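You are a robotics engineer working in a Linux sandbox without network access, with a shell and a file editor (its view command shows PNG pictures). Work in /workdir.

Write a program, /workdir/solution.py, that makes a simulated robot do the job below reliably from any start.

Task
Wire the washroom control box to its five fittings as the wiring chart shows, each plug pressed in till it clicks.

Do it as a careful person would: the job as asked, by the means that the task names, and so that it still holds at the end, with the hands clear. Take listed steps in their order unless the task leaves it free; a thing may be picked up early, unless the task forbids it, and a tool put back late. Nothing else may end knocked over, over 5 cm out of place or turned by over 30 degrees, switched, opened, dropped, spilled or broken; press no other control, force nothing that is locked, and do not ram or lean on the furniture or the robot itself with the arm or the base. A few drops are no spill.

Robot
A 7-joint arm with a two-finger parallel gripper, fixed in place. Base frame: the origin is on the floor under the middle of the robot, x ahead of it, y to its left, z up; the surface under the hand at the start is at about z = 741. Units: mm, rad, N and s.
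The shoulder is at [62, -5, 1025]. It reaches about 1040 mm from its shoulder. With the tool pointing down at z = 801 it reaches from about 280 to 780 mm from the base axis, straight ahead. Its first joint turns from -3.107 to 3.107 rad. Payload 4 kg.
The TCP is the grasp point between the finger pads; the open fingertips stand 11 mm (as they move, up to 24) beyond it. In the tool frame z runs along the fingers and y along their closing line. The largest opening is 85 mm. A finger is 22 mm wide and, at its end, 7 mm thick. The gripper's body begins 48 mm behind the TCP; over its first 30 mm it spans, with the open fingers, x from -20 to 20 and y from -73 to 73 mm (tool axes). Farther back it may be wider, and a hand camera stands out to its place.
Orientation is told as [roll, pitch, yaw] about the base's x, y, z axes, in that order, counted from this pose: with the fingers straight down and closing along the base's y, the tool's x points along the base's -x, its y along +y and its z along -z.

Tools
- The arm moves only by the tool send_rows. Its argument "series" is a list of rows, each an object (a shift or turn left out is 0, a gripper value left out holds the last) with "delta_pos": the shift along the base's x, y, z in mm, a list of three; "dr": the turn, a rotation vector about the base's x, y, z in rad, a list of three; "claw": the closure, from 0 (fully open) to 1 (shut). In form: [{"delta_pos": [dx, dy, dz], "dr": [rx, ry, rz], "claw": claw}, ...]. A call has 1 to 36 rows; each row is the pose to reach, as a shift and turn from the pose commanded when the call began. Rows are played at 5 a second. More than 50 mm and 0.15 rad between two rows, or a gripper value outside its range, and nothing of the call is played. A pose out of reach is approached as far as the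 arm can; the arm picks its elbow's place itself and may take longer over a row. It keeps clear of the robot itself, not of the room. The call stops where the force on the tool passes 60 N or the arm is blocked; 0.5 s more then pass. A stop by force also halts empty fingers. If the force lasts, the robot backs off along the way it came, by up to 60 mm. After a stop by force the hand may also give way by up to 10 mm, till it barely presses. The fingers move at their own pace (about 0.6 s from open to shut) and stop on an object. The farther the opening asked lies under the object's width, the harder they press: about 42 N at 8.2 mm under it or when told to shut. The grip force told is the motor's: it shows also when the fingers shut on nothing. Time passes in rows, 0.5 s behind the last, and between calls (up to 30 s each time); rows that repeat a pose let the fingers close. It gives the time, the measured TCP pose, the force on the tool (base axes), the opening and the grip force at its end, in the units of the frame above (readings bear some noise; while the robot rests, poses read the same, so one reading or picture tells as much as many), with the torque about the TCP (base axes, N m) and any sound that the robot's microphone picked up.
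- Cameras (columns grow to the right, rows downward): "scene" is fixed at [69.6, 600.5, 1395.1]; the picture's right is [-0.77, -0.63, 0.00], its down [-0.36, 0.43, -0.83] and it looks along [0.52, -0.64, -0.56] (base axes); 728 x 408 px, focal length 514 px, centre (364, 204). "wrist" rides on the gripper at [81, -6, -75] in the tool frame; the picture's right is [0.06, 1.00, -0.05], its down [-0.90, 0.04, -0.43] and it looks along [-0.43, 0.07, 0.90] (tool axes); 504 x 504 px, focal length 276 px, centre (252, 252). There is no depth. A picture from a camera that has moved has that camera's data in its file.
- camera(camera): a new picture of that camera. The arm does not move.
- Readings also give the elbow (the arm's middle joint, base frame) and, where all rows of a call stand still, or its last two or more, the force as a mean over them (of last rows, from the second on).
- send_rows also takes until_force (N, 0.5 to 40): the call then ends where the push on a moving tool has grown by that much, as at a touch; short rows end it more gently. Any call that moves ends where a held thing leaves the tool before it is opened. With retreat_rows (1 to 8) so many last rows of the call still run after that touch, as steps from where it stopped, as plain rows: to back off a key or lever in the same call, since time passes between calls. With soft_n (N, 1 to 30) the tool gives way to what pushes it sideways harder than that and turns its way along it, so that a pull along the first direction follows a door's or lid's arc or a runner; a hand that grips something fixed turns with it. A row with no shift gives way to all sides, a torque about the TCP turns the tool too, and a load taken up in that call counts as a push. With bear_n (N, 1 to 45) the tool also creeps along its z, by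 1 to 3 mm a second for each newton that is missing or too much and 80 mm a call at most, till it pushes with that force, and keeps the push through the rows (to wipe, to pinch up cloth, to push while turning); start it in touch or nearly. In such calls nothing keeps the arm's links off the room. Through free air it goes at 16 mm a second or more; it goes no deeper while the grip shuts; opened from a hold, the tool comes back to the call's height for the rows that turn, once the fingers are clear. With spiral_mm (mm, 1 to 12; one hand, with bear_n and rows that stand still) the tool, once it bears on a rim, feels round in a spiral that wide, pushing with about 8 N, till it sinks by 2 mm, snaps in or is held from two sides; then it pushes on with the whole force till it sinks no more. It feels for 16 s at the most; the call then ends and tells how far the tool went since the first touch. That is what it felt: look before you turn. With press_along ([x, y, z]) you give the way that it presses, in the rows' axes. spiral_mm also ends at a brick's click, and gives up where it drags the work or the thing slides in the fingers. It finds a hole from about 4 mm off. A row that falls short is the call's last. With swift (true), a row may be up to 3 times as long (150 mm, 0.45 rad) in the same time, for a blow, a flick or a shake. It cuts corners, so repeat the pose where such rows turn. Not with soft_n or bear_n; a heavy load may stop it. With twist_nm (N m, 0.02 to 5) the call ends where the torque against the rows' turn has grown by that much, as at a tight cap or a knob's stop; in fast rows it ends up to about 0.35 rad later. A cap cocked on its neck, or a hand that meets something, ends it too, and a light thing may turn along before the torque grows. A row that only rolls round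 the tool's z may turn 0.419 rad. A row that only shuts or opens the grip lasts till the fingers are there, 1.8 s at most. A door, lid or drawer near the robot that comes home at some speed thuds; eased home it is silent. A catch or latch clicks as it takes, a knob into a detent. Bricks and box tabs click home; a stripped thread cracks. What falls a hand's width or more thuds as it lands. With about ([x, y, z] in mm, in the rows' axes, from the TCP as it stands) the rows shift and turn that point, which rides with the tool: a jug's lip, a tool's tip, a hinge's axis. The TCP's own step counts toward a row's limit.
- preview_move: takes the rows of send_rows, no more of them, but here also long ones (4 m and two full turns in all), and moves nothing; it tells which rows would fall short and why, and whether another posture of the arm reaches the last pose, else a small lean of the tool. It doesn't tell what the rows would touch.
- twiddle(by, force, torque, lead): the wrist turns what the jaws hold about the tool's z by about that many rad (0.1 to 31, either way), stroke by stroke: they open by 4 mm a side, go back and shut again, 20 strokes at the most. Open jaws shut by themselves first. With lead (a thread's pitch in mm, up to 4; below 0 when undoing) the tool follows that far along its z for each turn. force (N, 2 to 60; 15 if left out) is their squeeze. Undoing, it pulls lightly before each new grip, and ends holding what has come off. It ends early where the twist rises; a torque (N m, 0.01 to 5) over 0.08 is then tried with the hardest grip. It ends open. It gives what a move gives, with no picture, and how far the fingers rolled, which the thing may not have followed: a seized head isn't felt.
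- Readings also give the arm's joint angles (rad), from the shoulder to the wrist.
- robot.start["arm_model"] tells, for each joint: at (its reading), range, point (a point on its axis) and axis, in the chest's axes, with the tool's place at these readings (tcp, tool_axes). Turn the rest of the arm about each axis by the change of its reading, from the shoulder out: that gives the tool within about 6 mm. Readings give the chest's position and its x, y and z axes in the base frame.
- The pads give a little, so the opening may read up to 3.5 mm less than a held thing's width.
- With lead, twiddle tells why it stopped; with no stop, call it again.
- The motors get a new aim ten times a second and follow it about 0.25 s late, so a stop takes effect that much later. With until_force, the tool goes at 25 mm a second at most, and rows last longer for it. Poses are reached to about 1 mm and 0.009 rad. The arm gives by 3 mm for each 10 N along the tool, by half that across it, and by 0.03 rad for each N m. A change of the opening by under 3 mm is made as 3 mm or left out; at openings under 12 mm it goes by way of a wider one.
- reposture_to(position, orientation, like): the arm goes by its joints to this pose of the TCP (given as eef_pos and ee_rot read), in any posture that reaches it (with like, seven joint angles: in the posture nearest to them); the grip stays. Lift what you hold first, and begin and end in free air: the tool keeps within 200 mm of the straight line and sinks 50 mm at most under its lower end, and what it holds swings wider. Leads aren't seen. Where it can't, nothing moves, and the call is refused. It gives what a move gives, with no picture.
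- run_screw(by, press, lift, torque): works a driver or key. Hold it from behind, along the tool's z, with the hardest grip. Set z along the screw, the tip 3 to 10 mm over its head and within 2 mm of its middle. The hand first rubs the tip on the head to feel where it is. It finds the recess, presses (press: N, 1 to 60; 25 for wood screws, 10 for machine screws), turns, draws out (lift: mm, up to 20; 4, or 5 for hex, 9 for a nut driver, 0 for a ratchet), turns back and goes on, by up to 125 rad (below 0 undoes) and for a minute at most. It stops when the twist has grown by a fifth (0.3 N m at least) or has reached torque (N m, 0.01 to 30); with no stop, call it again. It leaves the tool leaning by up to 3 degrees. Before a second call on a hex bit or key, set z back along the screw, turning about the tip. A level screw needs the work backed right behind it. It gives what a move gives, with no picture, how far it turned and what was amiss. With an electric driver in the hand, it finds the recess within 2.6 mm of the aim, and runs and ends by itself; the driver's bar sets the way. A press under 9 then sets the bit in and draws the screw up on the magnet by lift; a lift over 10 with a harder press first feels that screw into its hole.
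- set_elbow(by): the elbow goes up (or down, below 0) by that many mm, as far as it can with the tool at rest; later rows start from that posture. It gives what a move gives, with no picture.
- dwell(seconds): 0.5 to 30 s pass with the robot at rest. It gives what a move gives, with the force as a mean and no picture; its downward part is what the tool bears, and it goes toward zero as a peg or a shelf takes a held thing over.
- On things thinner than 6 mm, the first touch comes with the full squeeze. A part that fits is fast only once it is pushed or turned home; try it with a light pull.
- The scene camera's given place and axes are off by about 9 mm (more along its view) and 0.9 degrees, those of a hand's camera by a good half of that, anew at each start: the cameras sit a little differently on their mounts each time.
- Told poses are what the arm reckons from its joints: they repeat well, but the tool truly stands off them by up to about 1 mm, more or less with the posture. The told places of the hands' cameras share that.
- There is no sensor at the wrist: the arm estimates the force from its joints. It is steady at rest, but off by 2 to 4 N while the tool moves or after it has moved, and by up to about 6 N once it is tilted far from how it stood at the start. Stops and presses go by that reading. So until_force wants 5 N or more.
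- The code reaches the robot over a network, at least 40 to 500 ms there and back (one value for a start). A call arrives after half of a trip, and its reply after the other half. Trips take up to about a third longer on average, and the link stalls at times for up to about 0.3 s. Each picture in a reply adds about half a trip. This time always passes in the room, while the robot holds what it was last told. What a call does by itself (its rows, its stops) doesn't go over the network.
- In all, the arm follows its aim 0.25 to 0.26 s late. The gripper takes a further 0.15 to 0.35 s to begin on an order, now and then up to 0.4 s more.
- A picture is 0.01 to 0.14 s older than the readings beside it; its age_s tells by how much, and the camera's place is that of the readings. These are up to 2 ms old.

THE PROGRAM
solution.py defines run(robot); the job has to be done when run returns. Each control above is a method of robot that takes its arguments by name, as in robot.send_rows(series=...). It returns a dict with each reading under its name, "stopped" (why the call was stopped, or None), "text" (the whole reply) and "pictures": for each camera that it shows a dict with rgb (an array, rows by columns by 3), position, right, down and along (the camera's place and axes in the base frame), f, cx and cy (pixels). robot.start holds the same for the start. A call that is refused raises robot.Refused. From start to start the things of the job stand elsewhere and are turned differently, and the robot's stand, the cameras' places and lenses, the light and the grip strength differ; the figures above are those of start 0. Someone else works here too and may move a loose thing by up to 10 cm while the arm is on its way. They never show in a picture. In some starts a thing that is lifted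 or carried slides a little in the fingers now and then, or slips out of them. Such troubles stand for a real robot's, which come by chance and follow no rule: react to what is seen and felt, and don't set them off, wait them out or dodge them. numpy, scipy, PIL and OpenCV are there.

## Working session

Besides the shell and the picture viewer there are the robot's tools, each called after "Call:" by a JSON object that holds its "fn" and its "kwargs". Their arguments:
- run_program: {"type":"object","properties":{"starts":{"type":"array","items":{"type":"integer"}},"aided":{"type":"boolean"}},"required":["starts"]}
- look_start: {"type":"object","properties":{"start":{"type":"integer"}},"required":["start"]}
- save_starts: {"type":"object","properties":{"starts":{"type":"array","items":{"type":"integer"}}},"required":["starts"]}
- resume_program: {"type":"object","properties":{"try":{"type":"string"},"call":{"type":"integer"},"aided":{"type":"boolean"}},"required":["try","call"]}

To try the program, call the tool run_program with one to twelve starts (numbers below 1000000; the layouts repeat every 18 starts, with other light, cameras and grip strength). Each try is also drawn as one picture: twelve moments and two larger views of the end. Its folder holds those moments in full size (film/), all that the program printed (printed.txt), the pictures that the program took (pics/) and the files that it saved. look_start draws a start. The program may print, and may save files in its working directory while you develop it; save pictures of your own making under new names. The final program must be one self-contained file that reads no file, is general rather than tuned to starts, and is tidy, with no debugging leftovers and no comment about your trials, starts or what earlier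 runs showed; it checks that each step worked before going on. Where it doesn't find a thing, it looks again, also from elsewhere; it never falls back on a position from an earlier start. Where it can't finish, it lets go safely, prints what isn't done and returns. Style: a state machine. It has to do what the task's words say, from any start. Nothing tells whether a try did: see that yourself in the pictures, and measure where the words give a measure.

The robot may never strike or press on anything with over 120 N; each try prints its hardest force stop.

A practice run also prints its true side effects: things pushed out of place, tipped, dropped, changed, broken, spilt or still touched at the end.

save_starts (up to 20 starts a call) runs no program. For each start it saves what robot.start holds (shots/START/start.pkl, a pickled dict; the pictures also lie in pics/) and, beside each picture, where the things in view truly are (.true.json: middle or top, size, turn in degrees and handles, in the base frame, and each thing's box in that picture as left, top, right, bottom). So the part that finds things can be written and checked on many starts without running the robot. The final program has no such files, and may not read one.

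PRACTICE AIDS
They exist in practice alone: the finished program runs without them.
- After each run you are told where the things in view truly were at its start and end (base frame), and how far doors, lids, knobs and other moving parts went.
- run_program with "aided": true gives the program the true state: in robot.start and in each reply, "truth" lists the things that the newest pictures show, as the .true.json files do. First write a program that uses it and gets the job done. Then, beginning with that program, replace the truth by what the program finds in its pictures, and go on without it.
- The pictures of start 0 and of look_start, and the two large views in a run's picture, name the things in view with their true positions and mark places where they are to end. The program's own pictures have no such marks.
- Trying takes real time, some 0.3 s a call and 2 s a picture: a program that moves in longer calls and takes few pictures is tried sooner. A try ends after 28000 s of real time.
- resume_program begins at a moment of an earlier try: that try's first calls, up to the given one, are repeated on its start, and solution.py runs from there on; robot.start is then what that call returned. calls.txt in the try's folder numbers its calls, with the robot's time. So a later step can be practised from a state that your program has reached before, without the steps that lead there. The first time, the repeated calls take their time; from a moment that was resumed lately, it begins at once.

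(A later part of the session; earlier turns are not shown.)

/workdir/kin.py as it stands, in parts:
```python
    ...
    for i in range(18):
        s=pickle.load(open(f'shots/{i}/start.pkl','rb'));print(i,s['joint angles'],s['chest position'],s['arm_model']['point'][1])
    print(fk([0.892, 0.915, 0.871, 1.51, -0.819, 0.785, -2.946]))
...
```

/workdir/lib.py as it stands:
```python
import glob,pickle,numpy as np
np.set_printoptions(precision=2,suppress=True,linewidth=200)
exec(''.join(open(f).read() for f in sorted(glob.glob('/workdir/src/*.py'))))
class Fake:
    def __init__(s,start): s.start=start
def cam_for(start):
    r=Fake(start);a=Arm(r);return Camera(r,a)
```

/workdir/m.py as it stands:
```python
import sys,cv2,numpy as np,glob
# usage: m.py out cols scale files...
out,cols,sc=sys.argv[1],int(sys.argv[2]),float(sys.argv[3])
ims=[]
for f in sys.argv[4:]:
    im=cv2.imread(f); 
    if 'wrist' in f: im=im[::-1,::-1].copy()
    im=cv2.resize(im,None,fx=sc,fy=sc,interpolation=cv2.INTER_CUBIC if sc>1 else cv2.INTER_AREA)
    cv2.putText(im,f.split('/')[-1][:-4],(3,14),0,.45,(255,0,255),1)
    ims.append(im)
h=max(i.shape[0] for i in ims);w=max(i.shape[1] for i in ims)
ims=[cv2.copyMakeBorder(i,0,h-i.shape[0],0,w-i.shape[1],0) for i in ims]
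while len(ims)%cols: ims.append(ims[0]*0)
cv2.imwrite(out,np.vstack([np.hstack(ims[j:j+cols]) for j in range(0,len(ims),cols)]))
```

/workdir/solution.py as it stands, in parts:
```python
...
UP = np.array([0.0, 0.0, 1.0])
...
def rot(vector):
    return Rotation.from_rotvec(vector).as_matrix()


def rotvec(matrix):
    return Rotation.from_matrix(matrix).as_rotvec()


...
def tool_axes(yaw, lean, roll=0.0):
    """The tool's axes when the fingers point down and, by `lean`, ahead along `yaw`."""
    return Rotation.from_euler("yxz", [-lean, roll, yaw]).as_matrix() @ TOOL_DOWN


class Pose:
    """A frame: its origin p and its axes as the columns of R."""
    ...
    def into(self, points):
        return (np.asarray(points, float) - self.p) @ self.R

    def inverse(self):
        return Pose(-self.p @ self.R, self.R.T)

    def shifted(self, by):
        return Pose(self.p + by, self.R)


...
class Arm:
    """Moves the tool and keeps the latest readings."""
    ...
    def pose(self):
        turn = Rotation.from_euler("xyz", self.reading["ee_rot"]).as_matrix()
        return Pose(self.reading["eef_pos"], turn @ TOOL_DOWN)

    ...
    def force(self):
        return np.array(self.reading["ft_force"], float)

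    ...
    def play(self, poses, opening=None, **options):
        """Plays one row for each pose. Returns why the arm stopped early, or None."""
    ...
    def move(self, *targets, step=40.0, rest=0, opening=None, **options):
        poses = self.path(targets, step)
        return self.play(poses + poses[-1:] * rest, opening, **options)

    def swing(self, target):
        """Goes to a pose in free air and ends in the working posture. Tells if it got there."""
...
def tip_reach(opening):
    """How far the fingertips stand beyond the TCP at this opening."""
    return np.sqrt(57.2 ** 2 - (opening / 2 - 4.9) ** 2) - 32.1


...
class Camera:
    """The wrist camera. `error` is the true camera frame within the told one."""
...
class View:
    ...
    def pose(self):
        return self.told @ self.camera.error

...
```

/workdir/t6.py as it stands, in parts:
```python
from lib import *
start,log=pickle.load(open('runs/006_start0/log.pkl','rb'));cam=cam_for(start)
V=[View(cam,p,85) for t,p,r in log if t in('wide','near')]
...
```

```bash
cd /workdir && for s in 5 11; do cat runs/008_start$s/out.txt | sed 's/the force on the tool changed b.*/UF/; s/stopped in row//;s/(None, ..)//' | cut -c1-130 | python3 -c "
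import sys
t=sys.stdin.read().split('JOB');print(t[0],end='')
for j in t[1:]:
    if 'snap' not in j or 'carry stop' in j: print('JOB'+j,end='')
    else: print('ok',[l.split()[1] for l in j.split('\n') if 'snap' in l],end=' ')
"; done
cat > sel.py <<'E'
import sys,pickle,cv2,numpy as np
# sel.py rundir cols scale tag [slice] [crop y0,y1,x0,x1]
d,cols,sc,tags=sys.argv[1],int(sys.argv[2]),float(sys.argv[3]),sys.argv[4].split(',')
start,log=pickle.load(open(d+'/log.pkl','rb'))
L=[(i,l) for i,l in enumerate(log) if l[0] in tags or str(i) in tags]
if len(sys.argv)>5: L=eval('L['+sys.argv[5]+']')
ims=[]
for i,l in L:
    im=l[1]['rgb'][::-1,::-1,::-1]
    if len(sys.argv)>6:
        a=list(map(int,sys.argv[6].split(',')));im=im[a[0]:a[1],a[2]:a[3]]
    im=cv2.resize(im,None,fx=sc,fy=sc,interpolation=cv2.INTER_CUBIC if sc>1 else cv2.INTER_AREA);cv2.putText(im,f'{i} {l[0]}',(3,14),0,.45,(255,0,255),1);ims.append(im)
while len(ims)%cols: ims.append(ims[0]*0)
cv2.imwrite('v/a.png',np.vstack([np.hstack(ims[j:j+cols]) for j in range(0,len(ims),cols)]))
E
python3 sel.py runs/008_start2 4 .78 table 1::3 110,470,0,504
```

```text
[ 3  5  9 11 11 11 10  9  8  4] [712.4  76.9 792.1] 3.7245585901239107 [691.4 395.8 792. ] [ 731.3 -215.8  792.5] [ 0.7 -0.9 -4.9]
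table 744.0 48.10715088332222
ok ['30'] ok ['18'] ok ['18'] ok ['30'] JOB red ([649.0, 173.0, 752.0], 12.0, 90) lean 0.25 clr 2.0 socket [691.4 395.8 792. ]
 down ([649.0, 173.0, 752.0], 12.0, 90) [ 0.5 -0.2 10.8] (None, ' 9: UF
 grip 0.0 31.8 [0.  1.4 1.2]
 lift ([648.0, 174.0, 752.0], 13.0, 90) (None, ' 3: the held thing left the tool; th')
 stand ([648.0, 174.0, 752.0], 13.0, 90) [  -9.6 -218.6  -40. ] 0.0 [-0.7  0.  -0.4]
 after ([648.0, 174.0, 752.0], 13.0, 90) [ -57.7 -218.5  -40. ] 336.1
JOB red ([653.0, 156.0, 752.0], 29.0, 88) lean 0.25 clr 5.5 socket [710.  113.  792.1]
 down ([653.0, 156.0, 752.0], 29.0, 88) [0.2 0.1 6.9] (None, ' 9: UF
 grip 0.0 31.5 [-1.6  0.6  0.8]
 lift ([652.0, 161.0, 752.0], 32.0, 88) 
 stand ([652.0, 161.0, 752.0], 32.0, 88) [ -6.5  52.3 -40.3] 0.0 [-0.9  0.6 -0.3]
 after ([652.0, 161.0, 752.0], 32.0, 88) [-54.8  51.7 -40.1] 376.2
ok ['30'] ok ['30'] ok ['30'] JOB green ([617.0, -162.0, 757.0], -83.0, 77) lean 0.25 clr 5.5 socket [712.4  77.3 792.1]
 down ([617.0, -162.0, 757.0], -83.0, 77) [-0.2 -0.1  0. ] 
 grip 14.8 41.9 [-0.6 -0.4 -1.5]
 lift ([618.0, -162.0, 790.0], -82.0, 78) 
 stand ([664.0, 73.0, 791.0], 4.0, 79) [-0.6 -0.8 -0.8] 14.4 [ 0.3  0.6 -0.1]
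  push 8 [1.9 0.2 0.2] [-1.6  0.9 -0.9] (None, ' 8: UF
  push 18 [ 2.   0.1 -0.2] [-2.2  0.8 -0.6] (None, ' 7: UF
  push 30 [ 2.5 -0.2 -2.8] [-0.4  0.4  0.4] (None, ' 11: UF
  push 40 [14.2  0.8  0.6] [-18.   -0.1   4.7] 
 after ([688.0, 77.0, 760.0], 1.0, 89) [-24.3   1.2 -32.1] 615.2
[ 3  5  8  9  9 10 10  9  8  4] [689.5 120.1 784.3] -2.908101409387666 [705.5 439.  784.2] [ 674.4 -172.8  784.6] [ 1.5  1.2 -1.3]
table 738.0 46.267640456846266
ok ['18'] ok ['18'] ok ['18'] JOB blue ([520.0, 216.0, 746.0], 96.0, 87) lean 0.25 clr 5.5 socket [685.9  49.3 784.3]
 down ([520.0, 216.0, 746.0], 96.0, 87) [ 0.3 -0.2 -0.7] 
 grip 14.3 36.1 [-0.2 -0.2 -0.7]
 lift ([520.0, 215.0, 781.0], 96.0, 87) 
 stand ([638.0, 51.0, 784.0], -3.0, 87) [0.2 0.4 0.1] 14.3 [-0.6 -1.4  0.9]
  push 8 [ 1.4 -0.  -0.3] [-1.5 -1.4 -0.3] (None, ' 8: UF
  push 18 [ 1.6 -0.3  0. ] [-1.8 -1.9 -0.5] (None, ' 7: UF
  push 30 [ 1.9 -0.3  0. ] [-2.6 -1.4  0.2] (None, ' 11: UF
  push 40 [ 2.1 -0.1  0.1] [-38.6  -2.5  13.1] 
 after ([665.0, 44.0, 776.0], 13.0, 110) [-20.6  -6.3  -8.3] 273.4
JOB red ([576.0, 221.0, 745.0], 19.0, 90) lean 0.25 clr 2.0 socket [705.5 439.  784.2]
 down ([576.0, 221.0, 745.0], 19.0, 90) [-0.3 -0.1 10.6] (None, ' 9: UF
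 grip 0.0 25.3 [-0.2 -1.6  0.7]
 lift ([576.0, 222.0, 745.0], 19.0, 90) (None, ' 3: the held thing left the tool; th')
 stand ([576.0, 222.0, 745.0], 19.0, 90) [ -70.3 -223.   -38.6] 0.0 [ 1.3 -0.8 -0.7]
 after ([576.0, 222.0, 745.0], 19.0, 90) [-118.3 -223.3  -39.2] 317.5
JOB red ([579.0, 204.0, 745.0], 31.0, 90) lean 0.25 clr 5.5 socket [691.3 156.2 784.2]
 down ([579.0, 204.0, 745.0], 31.0, 90) [1.3 0.3 6. ] (None, ' 9: UF
 grip 0.0 26.4 [ 0.3 -0.7  2.3]
 lift ([580.0, 210.0, 745.0], 32.0, 89) 
 stand ([580.0, 210.0, 745.0], 32.0, 89) [-66.4  48.7 -38.8] 0.0 [ 0.7 -1.1  0.3]
 after ([580.0, 210.0, 745.0], 32.0, 89) [-113.8   48.1  -39.2] 354.1
ok ['30'] ok ['40'] ok ['30'] JOB green ([553.0, -86.0, 745.0], -89.0, 90) lean 0.25 clr 5.5 socket [689.5 120.6 784.2]
 down ([553.0, -86.0, 745.0], -89.0, 90) [ 1.8 -0.1  3.5] 
 grip 14.3 36.3 [7.2 0.8 5.1]
 lift ([553.0, -86.0, 777.0], -90.0, 90) 
 carry stop [558.1 -76.6 845.9] [ 3.7 -2.6 -3.2] 14.3 (None, ' 10: UF
Traceback (most recent call last):
  File "solution.py", line 489, in run
    L=overview(col);job(col,L[0],S[l if right else r],5.5)
                    ~~~^^^^^^^^^^^^^^^^^^^^^^^^^^^^^^^^^^^
  File "solution.py", line 472, in job
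    st=arm.play(way[:36],until_force=9)
  File "solution.py", line 146, in play
    self.reading = self.robot.send_rows(series=rows, **options)
                   ~~~~~~~~~~~~~~~~~~~~^^^^^^^^^^^^^^^^^^^^^^^^
Refused: row 1 steps farther than a row can; nothing moved
```

View /workdir/v/a.png

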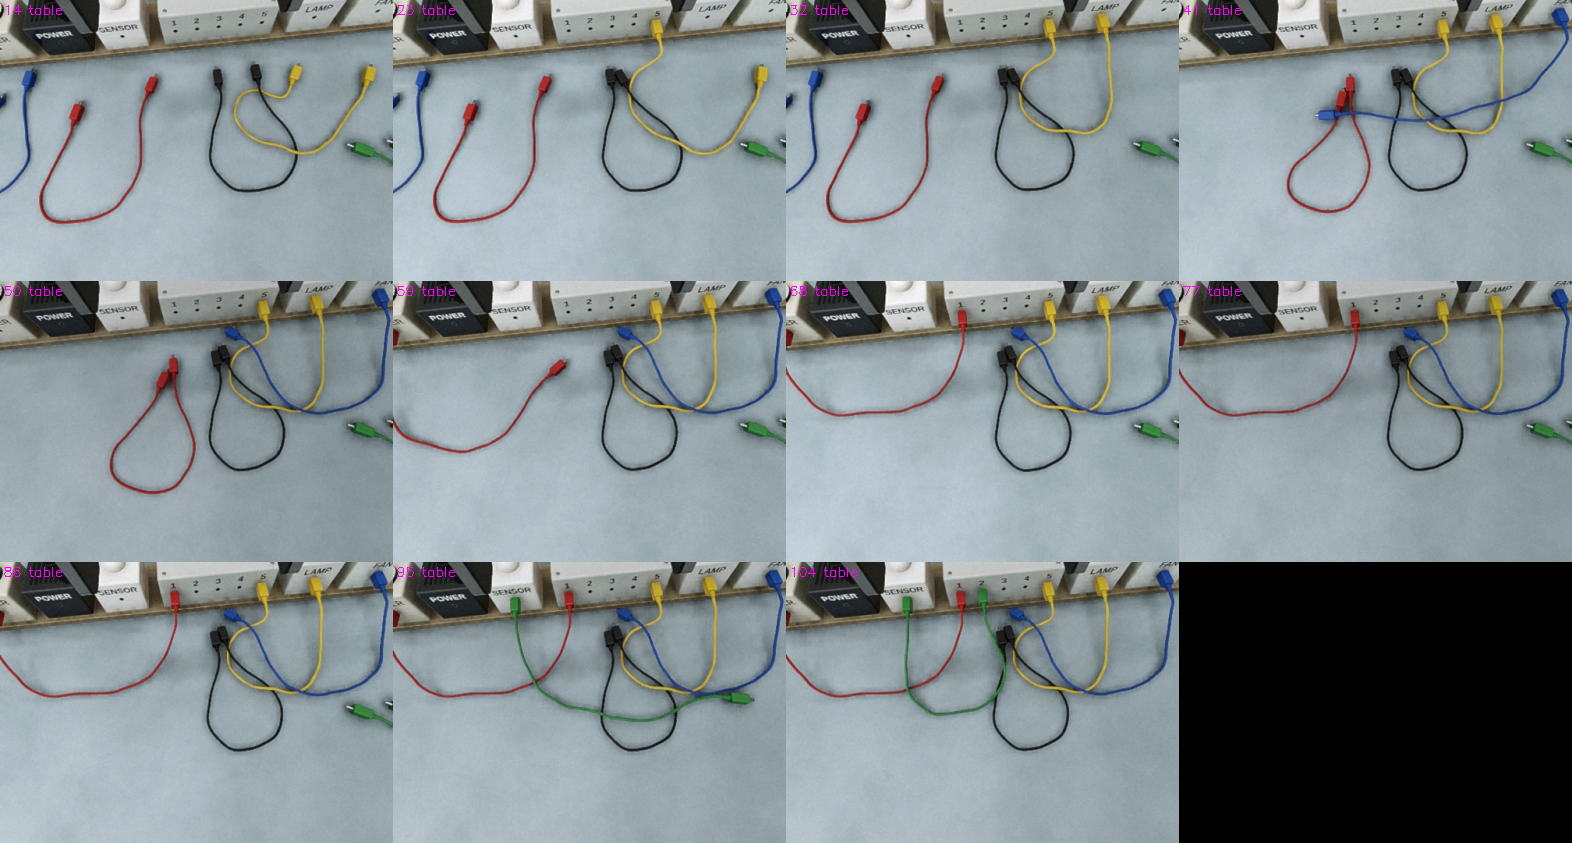

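```bash
cd /workdir && cat > exp5.py <<'E'

import pickle,traceback
def run(robot):
    np.set_printoptions(precision=1,suppress=True,linewidth=200)
    out=open('out.txt','w')
    def P(*a): print(*a,file=out,flush=True)
    arm=Arm(robot);cam=Camera(robot,arm)
    def near(p):
        r=robot.camera(camera='wrist');return min([t for t in r['truth'] if t['name']=='yellow plug'],key=lambda t:np.linalg.norm(t['centre']-p))
    def show(t): return (t['centre'],t['yaw']+90,t['tilt'])
    def H(): return arm.reading.get('heard'),(arm.reading['stopped'] or '')[14:44]
    K=Pose([683.8,13.4,784.4],rot(np.radians(-2.9)*UP));k=46/49;ax=K.R[:,0]
    R=tool_axes(0,.25);low=R@[11,0,tip_reach(15)];front=R@[-11,0,tip_reach(15)]
    G0=Pose([14*k-3.5-front[0],0,-7.8*k+4-low[2]],R);home=np.array([543,-22,745.])
    arm.swing(Pose(home+UP*120,R))
    for mode,pitch in [(m,p) for m in ('plain','spiral','soft','rock') for p in (0,4,-4,8,-8)]:
      try:
        t=near(home);B=Pose(t['centre'],rot(np.radians(t['yaw']+90)*UP));T=B@G0
        arm.move(T.shifted(UP*40),opening=28,rest=1);arm.move(T,step=10);arm.move(T,opening=0,rest=1)
        G=B.inverse()@arm.pose;G.p[1]=0;G.R=R
        def at(x,p=0,y=0,z=0,w=0): return K@Pose([x,y,z],rot(np.radians([0,pitch+p,w])))@Pose([-24.5*k,0,0],np.eye(3))@G
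        def tip(): return K.into((arm.pose@G.inverse()).out([24.5*k,0,0])),np.degrees(rotvec((K.inverse()@arm.pose@G.inverse()).R))[1:]
        arm.move(T.shifted(UP*45),at(-25),at(-3),step=20);t=near(K.p);P(mode,pitch,'tilt',t['tilt'])
        arm.move(at(22),step=1.5,until_force=7);P('   touch',*tip())
        if mode=='plain':
            for F in (20,32):
                arm.move(at(26),step=1.5,until_force=F);P('   push',F,*tip(),arm.force,H())
                if H()[0]: break
        else:
            if mode=='spiral': arm.play([arm.aim]*3,bear_n=28,spiral_mm=3,press_along=ax.tolist())
            if mode=='soft': arm.play([arm.aim]*15,bear_n=25,soft_n=3,press_along=ax.tolist())
            if mode=='rock':
                x=tip()[0][0];arm.play([at(x,5*np.sin(a)*min(1,a/8),w=1.5*np.sin(1.5*a)) for a in np.linspace(0,4*np.pi,25)[1:]],bear_n=22,press_along=ax.tolist())
            P('   done',*tip(),arm.force,arm.reading.get('mean force'),H())
        t=near(K.p);P('   true',K.into(t['centre']),t['tilt'])
        arm.aim=arm.pose if 0 else arm.aim
        for j in range(3):
            arm.move(arm.aim.shifted(-ax*3));print('  pull',tip()[0][0].round(1),arm.force[0],H()[0],end='',file=out)
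        P('');arm.move(arm.aim.shifted(-ax*25),step=4)
        T=Pose(home,np.eye(3))@G;arm.move(T.shifted(UP*45),T.shifted(UP*2),step=20);arm.move(arm.aim,opening=28,rest=1);arm.move(T.shifted(UP*60))
      except Exception: P(traceback.format_exc());break
E
cat src/*.py exp5.py > solution.py
```

```text
(no output)
```

Call:
{"fn": "run_program", "kwargs": {"starts": [11], "aided": true}}

```text
start 11: the program ran to its end; ended at 527 s after 325 calls; force stops 0; side effects: none; picture: runs/009_start11/film.png
truly, at the start (base frame, mm): red lead middle [468.0, 229.0, 741.0]; red plug middle [576.0, 306.0, 745.0], turned -72.0 degrees; red plug middle [584.0, 205.0, 745.0], turned -81.0 degrees; green lead middle [437.0, -114.0, 742.0]; green plug middle [560.0, -82.0, 745.0], turned -94.0 degrees; green plug middle [540.0, -199.0, 745.0], turned -116.0 degrees; black lead middle [534.0, 160.0, 741.0]; black plug middle [639.0, 189.0, 745.0], turned -80.0 degrees; black plug middle [657.0, 126.0, 745.0], turned -96.0 degrees; blue lead middle [433.0, 533.0, 741.0]; blue plug middle [581.0, 513.0, 745.0], turned -117.0 degrees; blue plug middle [467.0, 418.0, 745.0], turned -132.0 degrees; yellow lead middle [423.0, -42.0, 744.0]; yellow plug middle [511.0, 13.0, 745.0], turned -60.0 degrees; yellow plug middle [543.0, -22.0, 745.0], turned -78.0 degrees
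truly, at the end (base frame, mm): red lead middle [468.0, 229.0, 741.0]; green lead middle [457.0, -102.0, 742.0]; green plug middle [591.0, -89.0, 745.0], turned -100.0 degrees; green plug middle [540.0, -198.0, 745.0], turned -119.0 degrees; black lead middle [533.0, 160.0, 741.0]; black plug middle [639.0, 189.0, 745.0], turned -80.0 degrees; black plug middle [657.0, 126.0, 745.0], turned -97.0 degrees; blue lead middle [433.0, 533.0, 741.0]; blue plug middle [581.0, 513.0, 745.0], turned -117.0 degrees; yellow lead middle [454.0, -25.0, 744.0]; yellow plug middle [543.0, 89.0, 745.0], turned -40.0 degrees; yellow plug middle [559.0, -22.0, 746.0], turned -73.0 degrees; wiring chart middle [911.0, 138.0, 928.0], turned -92.0 degrees
```

```bash
cd /workdir; d=$(ls -d runs/* | tail -1); cat $d/out.txt | sed 's/the force on the tool chan[a-z]*/UF/;s/None//g' | tr '\n' ' ' | sed 's/\(plain\|spiral\|soft\|rock\)/\n\1/g' | tr -s ' '
```

```text
plain 0 tilt 90 touch [ 2. 0.1 -0.4] [0.2 0.2] push 20 [ 8.8 -0.4 -0. ] [ 0.6 -0.3] [-2.2 -0.8 1.2] ('snap', ' 13: the force on the tool cha') true [-13.8 -0.1 0.6] 90 pull 8.8 4.6 pull 8.9 11.6 pull 7.1 12.7 
plain 4 tilt 85 touch [ 2.5 -0.1 0.1] [3.4 0.2] push 20 [ 2.7 -0.1 0.3] [4.1 0.1] [-1.8 -2.8 0.4] (, ' 9: UF') push 32 [ 7.6 -0.4 0.8] [ 5. -0.1] [-4.4 -1.6 1.9] (, ' 15: the force on the tool cha') true [-15.8 -0.2 2.6] 83 pull 7.6 2.9 pull 7.5 9.5 pull 7.4 16.2 
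plain -4 tilt 95 touch [ 2.1 0. -0.3] [-3.9 0. ] push 20 [ 2.2 -0. -0.3] [-3.5 -0.1] [-1.5 -2.1 0.6] (, ' 8: UF') push 32 [ 2.1 0.1 -0.5] [-2.5 -0.2] [-2.8 -1.2 2.9] (, ' 11: the force on the tool cha') true [-20.9 0.5 -2.4] 93 pull -0.5 1.2 pull -2.5 0.3 pull -6.5 0.9 
plain 8 tilt 81 touch [ 2.9 -0.5 -0.1] [ 8.4 -0.1] push 20 [ 4.9 -0.3 -0.7] [ 8.7 -0.2] [-2. -1.4 -0.9] (, ' 9: UF') push 32 [ 5. -0.4 -0.5] [ 9.4 -0.1] [-5.9 0.2 2.1] (, ' 11: the force on the tool cha') true [-16.8 -0.3 3.6] 79 pull 5.0 1.4 pull 5.0 7.5 pull 4.8 14.2 
plain -8 tilt 96 touch [ 0.1 0.4 -0.9] [-7.7 0.3] push 20 [-0.1 0.2 -1.4] [-7.4 -0.2] [-1.3 -0.4 0.7] (, ' 9: UF') push 32 [ 0.2 0.2 -1. ] [-6.7 -0.5] [-3.8 -1.1 3.2] (, ' 12: the force on the tool cha') true [-21.9 0.5 -3.4] 95 pull -2.2 0.5 pull -5.7 0.9 pull -8.9 0.6 
spiral 0 tilt 89 touch [ 0.8 -0.3 -1.4] [0.2 0.1] done [ 9. -0.1 -0.3] [ 4.1 -0. ] [-0.3 -1.3 -2.1] [-10.52, -1.1, 3.04] ('snap', ' 3: it sank and bears again, o') true [-13.8 -0.1 1.6] 86 pull 9.0 4.9 pull 9.0 10.4 pull 9.0 16.0 
spiral 4 tilt 84 touch [ 1.1 -0.4 -0.6] [ 4.5 -0.2] done [ 5.4 -0.6 -0.2] [10.2 -1.1] [-1. -0.7 -0.5] [-10.64, -0.74, 2.74] (, ' 3: it sank and bears again, o') true [-16.9 0.7 3.6] 80 pull 5.3 2.7 pull 5.3 9.7 pull 5.2 13.8 
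spiral -4 tilt 92 touch [ 1.2 0.3 -0.1] [-3.8 0.2] done [ 8.8 -0.2 0.6] [1.1 0. ] [-1.8 -2.3 -0.5] [-10.4, -1.8, 2.0] ('snap', ' 3: it sank and bears again, o') true [-13.8 -0.1 0.6] 87 pull 8.8 2.5 pull 8.7 9.6 pull 6.9 11.7 
spiral 8 tilt 82 touch [ 1.9 0.1 -1.1] [ 8.4 -0.2] done [ 5.4 -0.4 -1.6] [15.7 -0.9] [-1.7 -1.1 -1. ] [-11.96, -1.59, 0.2] (, ' 3: it sank and bears again, o') true [-16.9 0.7 4.6] 78 pull 5.4 3.0 pull 5.4 10.1 pull -3.5 1.3 
spiral -8 tilt 96 touch [ 0.5 0. -0.6] [-7.6 -0.2] done [ 8.9 -0.2 0.8] [ 0.5 -0.1] [-2.4 -1.1 1.2] [-11.43, -1.89, 3.07] ('snap', ' 3: it sank and bears again, o') true [-13.8 -0.1 0.6] 88 pull 8.9 4.5 pull 8.9 10.8 pull 7.0 13.3 
soft 0 tilt 88 touch [ 1.3 0.1 -0.4] [ 0.5 -0.4] done [ 8.9 -0.4 0.9] [3.4 0.2] [-24.7 0. 2.3] [-20.56, 0.04, 3.75] ('snap', '') true [-13.8 -0.1 1.6] 84 pull 8.9 -18.5 pull 8.9 -12.1 pull 8.9 -5.5 
soft 4 tilt 83 touch [ 1.2 -0.2 3.3] [ 4.2 -0.1] done [ 0.5 -0.1 3.2] [11.5 -0.2] [-24.4 0.6 3.7] [-22.28, -0.28, 3.93] (, '') true [-22.9 0.4 7.6] 76 pull 0.5 -17.9 pull 0.5 -14.4 pull 0.4 -6.6 
soft -4 tilt 92 touch [ 2.7 -0.1 2.7] [-5.4 -0.1] done [ 2.3 -0.1 2.3] [-0.4 -0. ] [-25.9 0.7 5.1] [-22.68, -0.16, 4.99] (, '') true [-21.9 0.5 1.6] 87 pull 2.4 -18.9 pull 2.4 -13.0 pull 2.4 -6.9 
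soft 8 tilt 84 touch [ 1.3 -0.3 1.4] [ 8.3 -0.1] done [ 0.9 -0.5 1.3] [10.7 -0.2] [-25.1 -1.2 1.8] [-23.18, -1.41, 2.55] (, '') true [-21.8 -0.5 4.6] 81 pull 1.0 -18.6 pull 1.0 -12.0 pull 1.2 -5.5 
soft -8 tilt 96 touch [ 3. -0.1 1.7] [-9.2 -0. ] done [2.8 0.2 1.5] [-7. -0.1] [-24.1 -1.5 2.3] [-22.6, -1.23, 3.38] (, '') true [-20.9 0.5 -1.4] 94 pull 2.8 -20.0 pull 2.9 -14.1 pull 2.8 -8.0 
rock 0 tilt 88 touch [ 1.4 -0.4 -0.8] [0.4 0.2] done [ 9.4 -0.5 0.7] [ 0.6 -0.3] [-21.3 -2.1 6.7] ('snap', '') true [-13.8 -0.1 0.6] 88 pull 9.4 -15.2 pull 9.4 -10.4 pull 9.4 -4.8 
rock 4 tilt 84 touch [ 2.3 0.2 -0.3] [3.6 0.3] done [ 4.3 -0.3 0.9] [ 4.7 -0.1] [-22. -1.3 9.4] (, '') true [-18.8 -0.4 2.6] 83 pull 4.3 -14.1 pull 4.3 -8.5 pull 4.3 -4.9 
rock -4 tilt 92 touch [ 0.3 1.6 -1.6] [-4.4 0.1] done [ 0.3 1.5 -1.8] [-3.3 0.3] [-20.6 0.1 3.7] (, '') true [-22.9 1.4 -3.4] 91 pull 0.3 -16.2 pull 0.3 -9.8 pull 1.7 -3.6 
rock 8 tilt 79 touch [ 3.6 -0.7 0.8] [ 7.5 -0.3] done [ 3.6 -0.6 0.7] [ 8.7 -0.1] [-23.2 1.7 5.8] (, '') true [-19.8 -0.4 4.6] 78 pull 3.6 -17.9 pull 3.7 -11.7 pull 3.7 -4.9 
rock -8 tilt 98 touch [1.6 0.1 0.9] [-8.9 -0. ] done [ 4.1 -0.4 1.4] [-8.3 -0.1] [-20. -0.6 9.5] (, '') true [-17.8 -0.3 -2.4] 98 pull 4.1 -13.4 pull 4.1 -8.7 pull 4.1 -4.7 
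```

Call:
{"fn": "save_starts", "kwargs": {"starts": [29,47,65]}}

```text
shots/29: start.pkl, pics/000_scene.true.json, pics/000_wrist.true.json
shots/47: start.pkl, pics/000_scene.true.json, pics/000_wrist.true.json
shots/65: start.pkl, pics/000_scene.true.json, pics/000_wrist.true.json
```

```bash
cd /workdir && python3 - <<'E'
import pickle
fs=[pickle.load(open(f'shots/{i}/start.pkl','rb'))['pictures']['wrist']['f'] for i in (11,29,47,65)];print(fs)
s=open('exp5.py').read()
s=s.replace("for m in ('plain','spiral','soft','rock') for p in (0,4,-4,8,-8)","for m in [%r[robot.start['pictures']['wrist']['f']]] for p in (0,3,-3,6,-6,1.5,-1.5,10,-10)"%dict(zip(fs,('up','spiralA','spiralB','spiralC'))))
s=s.replace("        arm.move(at(22),step=1.5,until_force=7);P('   touch',*tip())\n","        if mode!='spiralC': arm.move(at(22),step=1.5,until_force=7);P('   touch',*tip())\n")
s=s.replace("if mode=='plain':","if mode=='up':").replace("arm.move(at(26),step=1.5,until_force=F)","arm.move(arm.aim.shifted(ax*24+UP*6),step=1.5,until_force=F)")
s=s.replace("            if mode=='soft':","""            ab=(K.out(tip()[0])-arm.pose.p).tolist()
            if mode in('spiralA','spiralC'): arm.play([arm.aim]*3,bear_n=28,spiral_mm=3,press_along=ax.tolist(),about=ab)
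            if mode=='spiralB':
                arm.play([arm.aim]*3,bear_n=12,spiral_mm=3,press_along=ax.tolist());P('  light',*tip(),H())
                if not H()[0]: x=tip()[0];arm.move(at(x[0],0,x[1],x[2]));arm.move(arm.aim.shifted(ax*24+UP*5),step=1.5,until_force=30)
            if mode=='soft':""")
s=s.replace("T=B@G0","B=B@Pose([0,0,0],rot(np.radians([0,90-t['tilt'],0])));T=B@G0").replace("home=np.array([543,-22,745.])","home=np.array([575,-15,745.])")
open('exp5.py','w').write(s)
E
cat src/*.py exp5.py > solution.py
```

```text
[270.1, 306.7, 286.8, 246.9]
```

Call:
{"fn": "run_program", "kwargs": {"starts": [11,29,47,65], "aided": true}}

```text
start 11: the program ran to its end; ended at 248 s after 150 calls; force stops 0; side effects: none; picture: runs/011_start11/film.png
truly, at the start (base frame, mm): red lead middle [468.0, 229.0, 741.0]; red plug middle [576.0, 306.0, 745.0], turned -72.0 degrees; red plug middle [584.0, 205.0, 745.0], turned -81.0 degrees; green lead middle [437.0, -114.0, 742.0]; green plug middle [560.0, -82.0, 745.0], turned -94.0 degrees; green plug middle [540.0, -199.0, 745.0], turned -116.0 degrees; black lead middle [534.0, 160.0, 741.0]; black plug middle [639.0, 189.0, 745.0], turned -80.0 degrees; black plug middle [657.0, 126.0, 745.0], turned -96.0 degrees; blue lead middle [433.0, 533.0, 741.0]; blue plug middle [581.0, 513.0, 745.0], turned -117.0 degrees; blue plug middle [467.0, 418.0, 745.0], turned -132.0 degrees; yellow lead middle [423.0, -42.0, 744.0]; yellow plug middle [511.0, 13.0, 745.0], turned -60.0 degrees; yellow plug middle [543.0, -22.0, 745.0], turned -78.0 degrees
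truly, at the end (base frame, mm): red lead middle [468.0, 229.0, 741.0]; green lead middle [455.0, -105.0, 742.0]; green plug middle [589.0, -86.0, 745.0], turned -98.0 degrees; green plug middle [540.0, -199.0, 745.0], turned -116.0 degrees; black lead middle [534.0, 160.0, 741.0]; black plug middle [639.0, 189.0, 745.0], turned -80.0 degrees; black plug middle [657.0, 126.0, 745.0], turned -96.0 degrees; blue lead middle [433.0, 533.0, 741.0]; blue plug middle [581.0, 513.0, 745.0], turned -117.0 degrees; yellow lead middle [470.0, -26.0, 744.0]; yellow plug middle [547.0, 88.0, 745.0], turned -35.0 degrees; yellow plug middle [579.0, -16.0, 745.0], turned -72.0 degrees; wiring chart middle [911.0, 138.0, 928.0], turned -92.0 degrees

start 29: the program ran to its end; ended at 302 s after 145 calls; force stops 0; side effects: none; picture: runs/011_start29/film.png
truly, at the start (base frame, mm): red lead middle [468.0, 229.0, 741.0]; red plug middle [576.0, 306.0, 745.0], turned -72.0 degrees; red plug middle [584.0, 205.0, 745.0], turned -81.0 degrees; green lead middle [437.0, -114.0, 742.0]; green plug middle [560.0, -82.0, 745.0], turned -94.0 degrees; green plug middle [540.0, -199.0, 745.0], turned -116.0 degrees; black lead middle [534.0, 160.0, 741.0]; black plug middle [639.0, 189.0, 745.0], turned -80.0 degrees; black plug middle [657.0, 126.0, 745.0], turned -96.0 degrees; blue lead middle [433.0, 533.0, 741.0]; blue plug middle [581.0, 513.0, 745.0], turned -117.0 degrees; blue plug middle [467.0, 418.0, 745.0], turned -132.0 degrees; yellow lead middle [423.0, -42.0, 744.0]; yellow plug middle [511.0, 13.0, 745.0], turned -60.0 degrees; yellow plug middle [543.0, -22.0, 745.0], turned -78.0 degrees
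truly, at the end (base frame, mm): red lead middle [468.0, 229.0, 741.0]; red plug middle [576.0, 306.0, 745.0], turned -72.0 degrees; red plug middle [584.0, 205.0, 745.0], turned -81.0 degrees; green lead middle [457.0, -104.0, 742.0]; green plug middle [592.0, -87.0, 745.0], turned -99.0 degrees; green plug middle [540.0, -199.0, 745.0], turned -117.0 degrees; black lead middle [534.0, 160.0, 741.0]; black plug middle [639.0, 189.0, 745.0], turned -80.0 degrees; black plug middle [657.0, 126.0, 745.0], turned -96.0 degrees; blue lead middle [433.0, 533.0, 741.0]; blue plug middle [581.0, 513.0, 745.0], turned -117.0 degrees; blue plug middle [467.0, 418.0, 745.0], turned -132.0 degrees; yellow lead middle [469.0, -22.0, 744.0]; yellow plug middle [551.0, 90.0, 745.0], turned -38.0 degrees; yellow plug middle [579.0, -16.0, 745.0], turned -74.0 degrees; wiring chart middle [911.0, 138.0, 928.0], turned -92.0 degrees

start 47: the program ran to its end; ended at 339 s after 155 calls; force stops 0; side effects: none; picture: runs/011_start47/film.png
truly, at the start (base frame, mm): red lead middle [468.0, 229.0, 741.0]; red plug middle [576.0, 306.0, 745.0], turned -72.0 degrees; red plug middle [584.0, 205.0, 745.0], turned -81.0 degrees; green lead middle [437.0, -114.0, 742.0]; green plug middle [560.0, -82.0, 745.0], turned -94.0 degrees; green plug middle [540.0, -198.0, 745.0], turned -116.0 degrees; black lead middle [534.0, 160.0, 741.0]; black plug middle [639.0, 190.0, 745.0], turned -80.0 degrees; black plug middle [657.0, 126.0, 745.0], turned -96.0 degrees; blue lead middle [433.0, 533.0, 741.0]; blue plug middle [581.0, 513.0, 745.0], turned -117.0 degrees; blue plug middle [467.0, 418.0, 745.0], turned -132.0 degrees; yellow lead middle [423.0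, -42.0, 744.0]; yellow plug middle [511.0, 14.0, 745.0], turned -60.0 degrees; yellow plug middle [543.0, -22.0, 745.0], turned -78.0 degrees
truly, at the end (base frame, mm): red lead middle [468.0, 229.0, 741.0]; red plug middle [576.0, 306.0, 745.0], turned -72.0 degrees; red plug middle [584.0, 205.0, 745.0], turned -81.0 degrees; green lead middle [455.0, -104.0, 742.0]; green plug middle [589.0, -86.0, 745.0], turned -98.0 degrees; green plug middle [540.0, -198.0, 745.0], turned -116.0 degrees; black lead middle [533.0, 160.0, 741.0]; black plug middle [639.0, 190.0, 745.0], turned -80.0 degrees; black plug middle [657.0, 127.0, 745.0], turned -97.0 degrees; blue lead middle [433.0, 533.0, 741.0]; blue plug middle [581.0, 513.0, 745.0], turned -117.0 degrees; blue plug middle [467.0, 418.0, 745.0], turned -132.0 degrees; yellow lead middle [470.0, -20.0, 743.0]; yellow plug middle [546.0, 89.0, 745.0], turned -36.0 degrees; yellow plug middle [576.0, 6.0, 745.0], turned -63.0 degrees; wiring chart middle [911.0, 138.0, 928.0], turned -92.0 degrees

start 65: the program ran to its end; ended at 248 s after 136 calls; force stops 0; side effects: none; picture: runs/011_start65/film.png
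truly, at the start (base frame, mm): red lead middle [468.0, 229.0, 741.0]; red plug middle [576.0, 306.0, 745.0], turned -72.0 degrees; red plug middle [584.0, 205.0, 745.0], turned -81.0 degrees; green lead middle [437.0, -114.0, 742.0]; green plug middle [560.0, -82.0, 745.0], turned -94.0 degrees; green plug middle [540.0, -198.0, 745.0], turned -116.0 degrees; black lead middle [534.0, 160.0, 741.0]; black plug middle [639.0, 190.0, 745.0], turned -80.0 degrees; black plug middle [657.0, 126.0, 745.0], turned -96.0 degrees; blue lead middle [433.0, 533.0, 741.0]; blue plug middle [581.0, 513.0, 745.0], turned -117.0 degrees; blue plug middle [467.0, 418.0, 745.0], turned -132.0 degrees; yellow lead middle [423.0, -42.0, 744.0]; yellow plug middle [511.0, 14.0, 745.0], turned -60.0 degrees; yellow plug middle [543.0, -22.0, 745.0], turned -78.0 degrees
truly, at the end (base frame, mm): red lead middle [468.0, 229.0, 741.0]; red plug middle [576.0, 306.0, 745.0], turned -72.0 degrees; red plug middle [584.0, 205.0, 745.0], turned -81.0 degrees; green lead middle [457.0, -104.0, 742.0]; green plug middle [592.0, -87.0, 745.0], turned -99.0 degrees; green plug middle [540.0, -198.0, 745.0], turned -117.0 degrees; black lead middle [533.0, 160.0, 741.0]; black plug middle [639.0, 190.0, 745.0], turned -80.0 degrees; black plug middle [657.0, 127.0, 745.0], turned -97.0 degrees; blue lead middle [433.0, 533.0, 741.0]; blue plug middle [581.0, 513.0, 745.0], turned -117.0 degrees; blue plug middle [467.0, 418.0, 745.0], turned -132.0 degrees; yellow lead middle [470.0, -22.0, 744.0]; yellow plug middle [551.0, 90.0, 745.0], turned -37.0 degrees; yellow plug middle [579.0, -15.0, 745.0], turned -74.0 degrees; wiring chart middle [911.0, 138.0, 928.0], turned -92.0 degrees
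```

```bash
cd /workdir; for s in 11 29 47 65; do cat runs/01?_start$s/out.txt | sed 's/the force on the tool cha[a-z]*/UF/;s/None//g;s/it sank and bears again, o/sank/;s/pull.*//' | tr '\n' ' ' | sed 's/\(up \|spiral\)/\n\1/g' | tr -s ' '; done
```

```text
up 0 tilt 90 touch [ 2.1 0.2 -0.4] [0.4 0.2] push 20 [ 8.9 -0. -0.3] [ 0.7 -0.1] [-1.4 -1. 0.1] ('snap', ' 15: UF') true [-13.8 -0.1 0.6] 89 
up 3 tilt 87 touch [4.6 0. 1.1] [2.6 0. ] push 20 [ 6.8 -0.1 0.9] [ 2.9 -0.1] [-0.2 -2. -2.8] (, ' 12: UF') push 32 [ 8.6 -0.2 0.1] [5.2 0.1] [-1.4 -1.9 -1.8] (, ' 17: UF') true [-14.8 -0.1 1.6] 85 
up -3 tilt 93 touch [ 1.1 -0.1 -0.6] [-2.8 0. ] push 20 [ 8.8 -0.4 0.8] [-2.3 -0.2] [-1.7 -0.9 -0.9] ('snap', ' 15: UF') true [-13.8 -0.1 -0.4] 92 
up 6 tilt 84 touch [ 3.8 0. -0.2] [5.7 0.1] push 20 [ 5.9 -0.1 -0.3] [ 7.1 -0.2] [-0.3 -2.5 -1.1] (, ' 12: UF') push 32 [ 5.9 -0.1 -0.7] [ 9.6 -0.4] [-2.8 -1.7 1. ] (, ' 14: UF') true [-16.8 -0.3 3.6] 80 
up -6 tilt 96 touch [ 2.1 -0.1 -0.7] [-5.7 0.1] push 20 [ 5.8 -0.4 0.1] [-5. 0.] [ 0.3 -0.6 -0.8] (, ' 12: UF') push 32 [ 9.2 -0.3 0.1] [-3.2 -0.2] [-3. -0.3 2.4] ('snap', ' 17: UF') true [-13.8 -0.1 -0.4] 93 
up 1.5 tilt 89 touch [ 2. 0.1 -1. ] [ 1.7 -0.2] push 20 [ 8.8 -0.5 -0.4] [ 2.2 -0.2] [-0.4 -1.6 -0.9] ('snap', ' 15: UF') true [-13.8 -0.1 0.6] 88 
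up -1.5 tilt 91 touch [ 3.7 -0.2 0.4] [-1.9 -0.2] push 20 [ 9.8 -0.1 0.3] [-0.7 0. ] [-2.8 -2.2 -0.9] ('snap', ' 14: UF') true [-13.8 -0.1 0.6] 90 
up 10 tilt 80 touch [ 2.7 -0.1 -0.6] [10.2 0.1] push 20 [ 4.7 -0.3 -1.2] [11.9 -0.3] [-1.6 -0.6 -1.1] (, ' 12: UF') push 32 [ 4.4 -0.3 -2.1] [15.1 -0.4] [-5. 0.1 1.8] (, ' 17: UF') true [-16.8 -0.3 4.6] 77 
up -10 tilt 100 touch [ 1.3 0.3 -1.1] [-9.9 0.1] push 20 [ 1.8 -0. -0.2] [-9.2 0.2] [-1.2 -1.3 1.8] (, ' 10: UF') push 32 [ 5.2 -0.3 0.5] [-7.7 -0.2] [-4.3 -2.7 3.3] (, ' 16: UF') true [-16.8 -0.3 -2.4] 98 
spiralA 0 tilt 90 touch [ 2.4 0. -0.7] [ 0.3 -0.2] done [ 9.4 -0.3 -0.5] [ 1.7 -0.2] [-1.5 0.9 0.2] [-11.34, 0.45, 3.0] ('snap', ' 3: sank') true [-13.8 -0.1 0.6] 88 
spiralA 3 tilt 87 touch [ 1.7 0.4 -0.3] [3.4 0.2] done [ 8.6 -0.2 0.6] [5. 0.1] [-1.4 0.4 0.2] [-11.56, 0.4, 2.68] ('snap', ' 3: sank') true [-14.8 -0.1 1.6] 85 
spiralA -3 tilt 92 touch [ 1.9 0.4 -0.7] [-3. 0.3] done [ 9.7 0.3 -0. ] [-0.7 -0. ] [-1.8 -0.3 -0.1] [-9.5, 0.18, 2.29] ('snap', ' 3: sank') true [-13.8 -0.1 0.6] 90 
spiralA 6 tilt 84 touch [ 2.1 0.5 -0.8] [6.2 0.2] done [ 5.4 0.1 -0.3] [ 6.4 -0.1] [-1.4 0.1 1.6] [-10.56, -0.18, 0.07] (, ' 3: sank') true [-16.8 -0.3 2.6] 83 
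spiralA -6 tilt 96 touch [ 1.5 0.3 -1.1] [-5.3 0.2] done [ 9.3 -0. 0.2] [-2.7 -0.1] [0.2 0.4 1.4] [-13.36, 0.75, 2.64] ('snap', ' 3: sank') true [-13.8 -0.1 -0.4] 93 
spiralA 1.5 tilt 89 touch [ 2.1 0. -0.6] [ 1.5 -0.1] done [ 8.7 -0.3 -0.2] [ 3.2 -0. ] [-0.9 0.4 1.2] [-8.79, 1.22, 3.4] ('snap', ' 3: sank') true [-13.8 -0.1 1.6] 87 
spiralA -1.5 tilt 91 touch [ 1.9 0.1 -0.8] [-1.1 0.2] done [9.9 0. 0.2] [0.1 0. ] [0. 0.9 0.2] [-9.48, 0.49, 2.87] ('snap', ' 3: sank') true [-13.8 -0.1 0.6] 90 
spiralA 10 tilt 80 touch [3.6 0.2 0. ] [10.2 0.2] done [ 5.5 -0.1 -0.5] [10.4 0.1] [-0.4 0.8 0.1] [-9.83, 1.11, 1.21] (, ' 3: sank') true [-16.8 -0.3 3.6] 79 
spiralA -10 tilt 100 touch [ 2.2 0.3 -0.3] [-9.7 0.1] done [5.8 0.1 0.4] [-7.3 -0.2] [-1.2 0.3 -0.1] [-11.02, 0.25, 0.0] (, ' 3: sank') true [-16.8 -0.3 -2.4] 98 
spiralB 0 tilt 90 touch [ 3.6 -0.5 0. ] [0.1 0. ] light [ 7.8 -0.3 0.1] [1.2 0.2] ('snap', ' 3: sank') done [ 7.8 -0.3 0.1] [1.2 0.2] [-0.7 0.2 -1.7] [-8.88, -0.89, -1.2] ('snap', ' 3: sank') true [-14.8 -0.1 0.6] 89 
spiralB 3 tilt 87 touch [2. 0. 0.1] [3. 0.2] light [ 5.8 -1. 0.4] [4.9 0.4] (, ' 3: sank') done [ 8.8 -0.7 -0.4] [ 5.2 -0.3] [-2.7 -1.3 0.3] ('snap', ' 16: UF') true [-13.8 -0.1 1.6] 85 
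spiralB -3 tilt 93 touch [ 1.7 0.1 -0.1] [-2.9 0.1] light [ 9.3 -0.1 0.8] [2.1 0.3] ('snap', ' 3: sank') done [ 9.3 -0.1 0.8] [2.1 0.3] [-2. -0.6 -1.9] [-10.04, -0.43, 0.34] ('snap', ' 3: sank') true [-13.8 -0.1 0.6] 88 
spiralB 6 tilt 84 touch [ 4.3 -0.1 -0.4] [6.1 0.2] light [ 6.2 -0.3 -0.5] [6.9 0.4] (, '') done [ 6.6 -0.5 -1.1] [ 9.6 -0.3] [-32.3 0. -4. ] (, '') true [-16.8 -0.3 3.6] 81 
spiralB -6 tilt 90 touch [18. -4.4 10.6] [-6.1 -0.4] light [20.8 -1.6 13.7] [-5.3 0.5] (, '') done [20.3 -2.2 12.6] [-2.7 -0.3] [-33.8 1.5 7. ] (, '') true [-104. -38.7 -38.4] 90 
spiralB 1.5 tilt 89 touch [2.8 0.1 0.3] [ 1.5 -0.1] light [8.6 0.1 0.5] [3.6 0. ] ('snap', ' 3: sank') done [8.6 0.1 0.5] [3.6 0. ] [-2. -0.5 -2.9] [-9.2, 0.11, 0.63] ('snap', ' 3: sank') true [-14.8 -0.1 1.6] 87 
spiralB -1.5 tilt 91 touch [ 4.3 -0.4 -0.1] [-1.2 -0. ] light [ 9.3 -0.6 -0.4] [ 4. -0.2] ('snap', ' 3: sank') done [ 9.3 -0.6 -0.4] [ 4. -0.2] [-1. -1. -1.] [-10.57, 0.79, 0.86] ('snap', ' 3: sank') true [-13.8 -0.1 1.6] 86 
spiralB 10 tilt 80 touch [ 3.5 -0.2 -0.2] [10. 0.2] light [ 5.6 -0.1 -0.9] [10.8 0.3] (, '') done [ 5.6 -0.2 -1.9] [13.6 -0.1] [-31.3 -0.9 0. ] (, '') true [-16.8 -0.3 3.6] 78 
spiralB -10 tilt 90 touch [15.2 -0.1 7.2] [-9.5 -0.2] light [22.5 -0.6 10.8] [-9.1 0.7] (, '') done [22.2 -7.4 6.7] [-7.4 -0.7] [-3.7 -0.5 0.9] (, ' 13: UF') true [-107.3 -12.8 -39.4] 90 
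spiralC 0 tilt 90 done [ 9.2 0.2 -0.2] [ 1.7 -0.1] [-1.4 0.8 0.9] [-9.9, 0.45, 1.87] ('snap', ' 3: sank') true [-13.8 -0.1 0.6] 88 
spiralC 3 tilt 87 done [7.1 0.3 0.4] [ 4.1 -0.3] [-1. 1.9 -2.1] [-11.25, 1.77, 0.59] (, ' 3: sank') true [-15.8 -0.2 1.6] 86 
spiralC -3 tilt 93 done [8.6 0.5 1. ] [-0.4 0.1] [-1.7 0.7 -2.5] [-10.32, 0.17, 1.95] ('snap', ' 3: sank') true [-13.8 -0.1 -0.4] 90 
spiralC 6 tilt 84 done [ 5.9 0.3 -0.3] [ 6.8 -0.4] [-1.7 1.1 -0.7] [-11.02, 0.95, -1.26] (, ' 3: sank') true [-16.8 -0.3 2.6] 83 
spiralC -6 tilt 95 done [ 9.5 0.2 -0.1] [-3.2 0. ] [-2.1 -0.4 -0.9] [-10.04, 1.05, 0.41] ('snap', ' 3: sank') true [-13.8 -0.1 -0.4] 93 
spiralC 1.5 tilt 89 done [ 9. 0. -0.3] [ 3.2 -0.1] [-3. 1.1 -0.6] [-10.34, 0.76, 1.14] ('snap', ' 3: sank') true [-13.8 -0.1 1.6] 87 
spiralC -1.5 tilt 91 done [8.9 0.1 0.1] [ 0.1 -0.3] [-0.5 -0.7 -1.9] [-10.17, -0.54, 0.26] ('snap', ' 3: sank') true [-13.8 -0.1 0.6] 90 
spiralC 10 tilt 80 done [ 5.4 0.2 -0.5] [10.5 -0.3] [-3. 2.1 -0.5] [-10.5, 1.34, -1.64] (, ' 3: sank') true [-16.8 -0.3 3.6] 79 
spiralC -10 tilt 100 done [ 5.3 0.3 -0.3] [-7.8 -0.1] [ 0. 1.5 -1.9] [-9.45, 0.35, -1.86] (, ' 3: sank') true [-17.8 -0.3 -2.4] 98 
```

```bash
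cd /workdir
cat > t7.py <<'E'
import json,pickle,glob,numpy as np,cv2
np.set_printoptions(precision=2,suppress=True,linewidth=200)
D={};T=[]
for d in glob.glob('shots/*'):
    im=pickle.load(open(d+'/start.pkl','rb'))['pictures']['wrist']['rgb'].astype(float)
    for t in json.load(open(d+'/pics/000_wrist.true.json'))['things']:
        if 'plug' in t['name']:
            l,tp,r,b=t['box'];u,v=(l+r)//2,(tp+b)//2
            if not(20<u<484 and 20<v<300): continue
            c=np.median(im[v-1:v+2,u-1:u+2].reshape(-1,3),0);bg=np.median(im[max(v-60,0):v,max(u-40,0):u+40].reshape(-1,3),0)
            D.setdefault(t['name'],[]).append(np.r_[c,c/bg]);T.append(bg)
T=np.array(T);print('table',np.percentile(T,[0,50,100],axis=0).T.tolist(),np.percentile(T/T[:,1:2],[0,50,100],axis=0).T)
for k,v in D.items():
    v=np.array(v);h=cv2.cvtColor(v[None,:,3:].astype(np.float32),cv2.COLOR_RGB2HSV)[0]
    print(k,len(v),np.median(v,0),'hsv rel',np.percentile(h,[0,10,50,90,100],axis=0).T.round(2).tolist())
E
python3 t7.py; python3 sel.py runs/008_start5 10 1.5 pre,lift,stand,in : 130,300,200,305
```

```text
Traceback (most recent call last):
  File "/workdir/t7.py", line 8, in <module>
    l,tp,r,b=t['box'];u,v=(l+r)//2,(tp+b)//2
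             ~^^^^^^^
KeyError: 'box'
```

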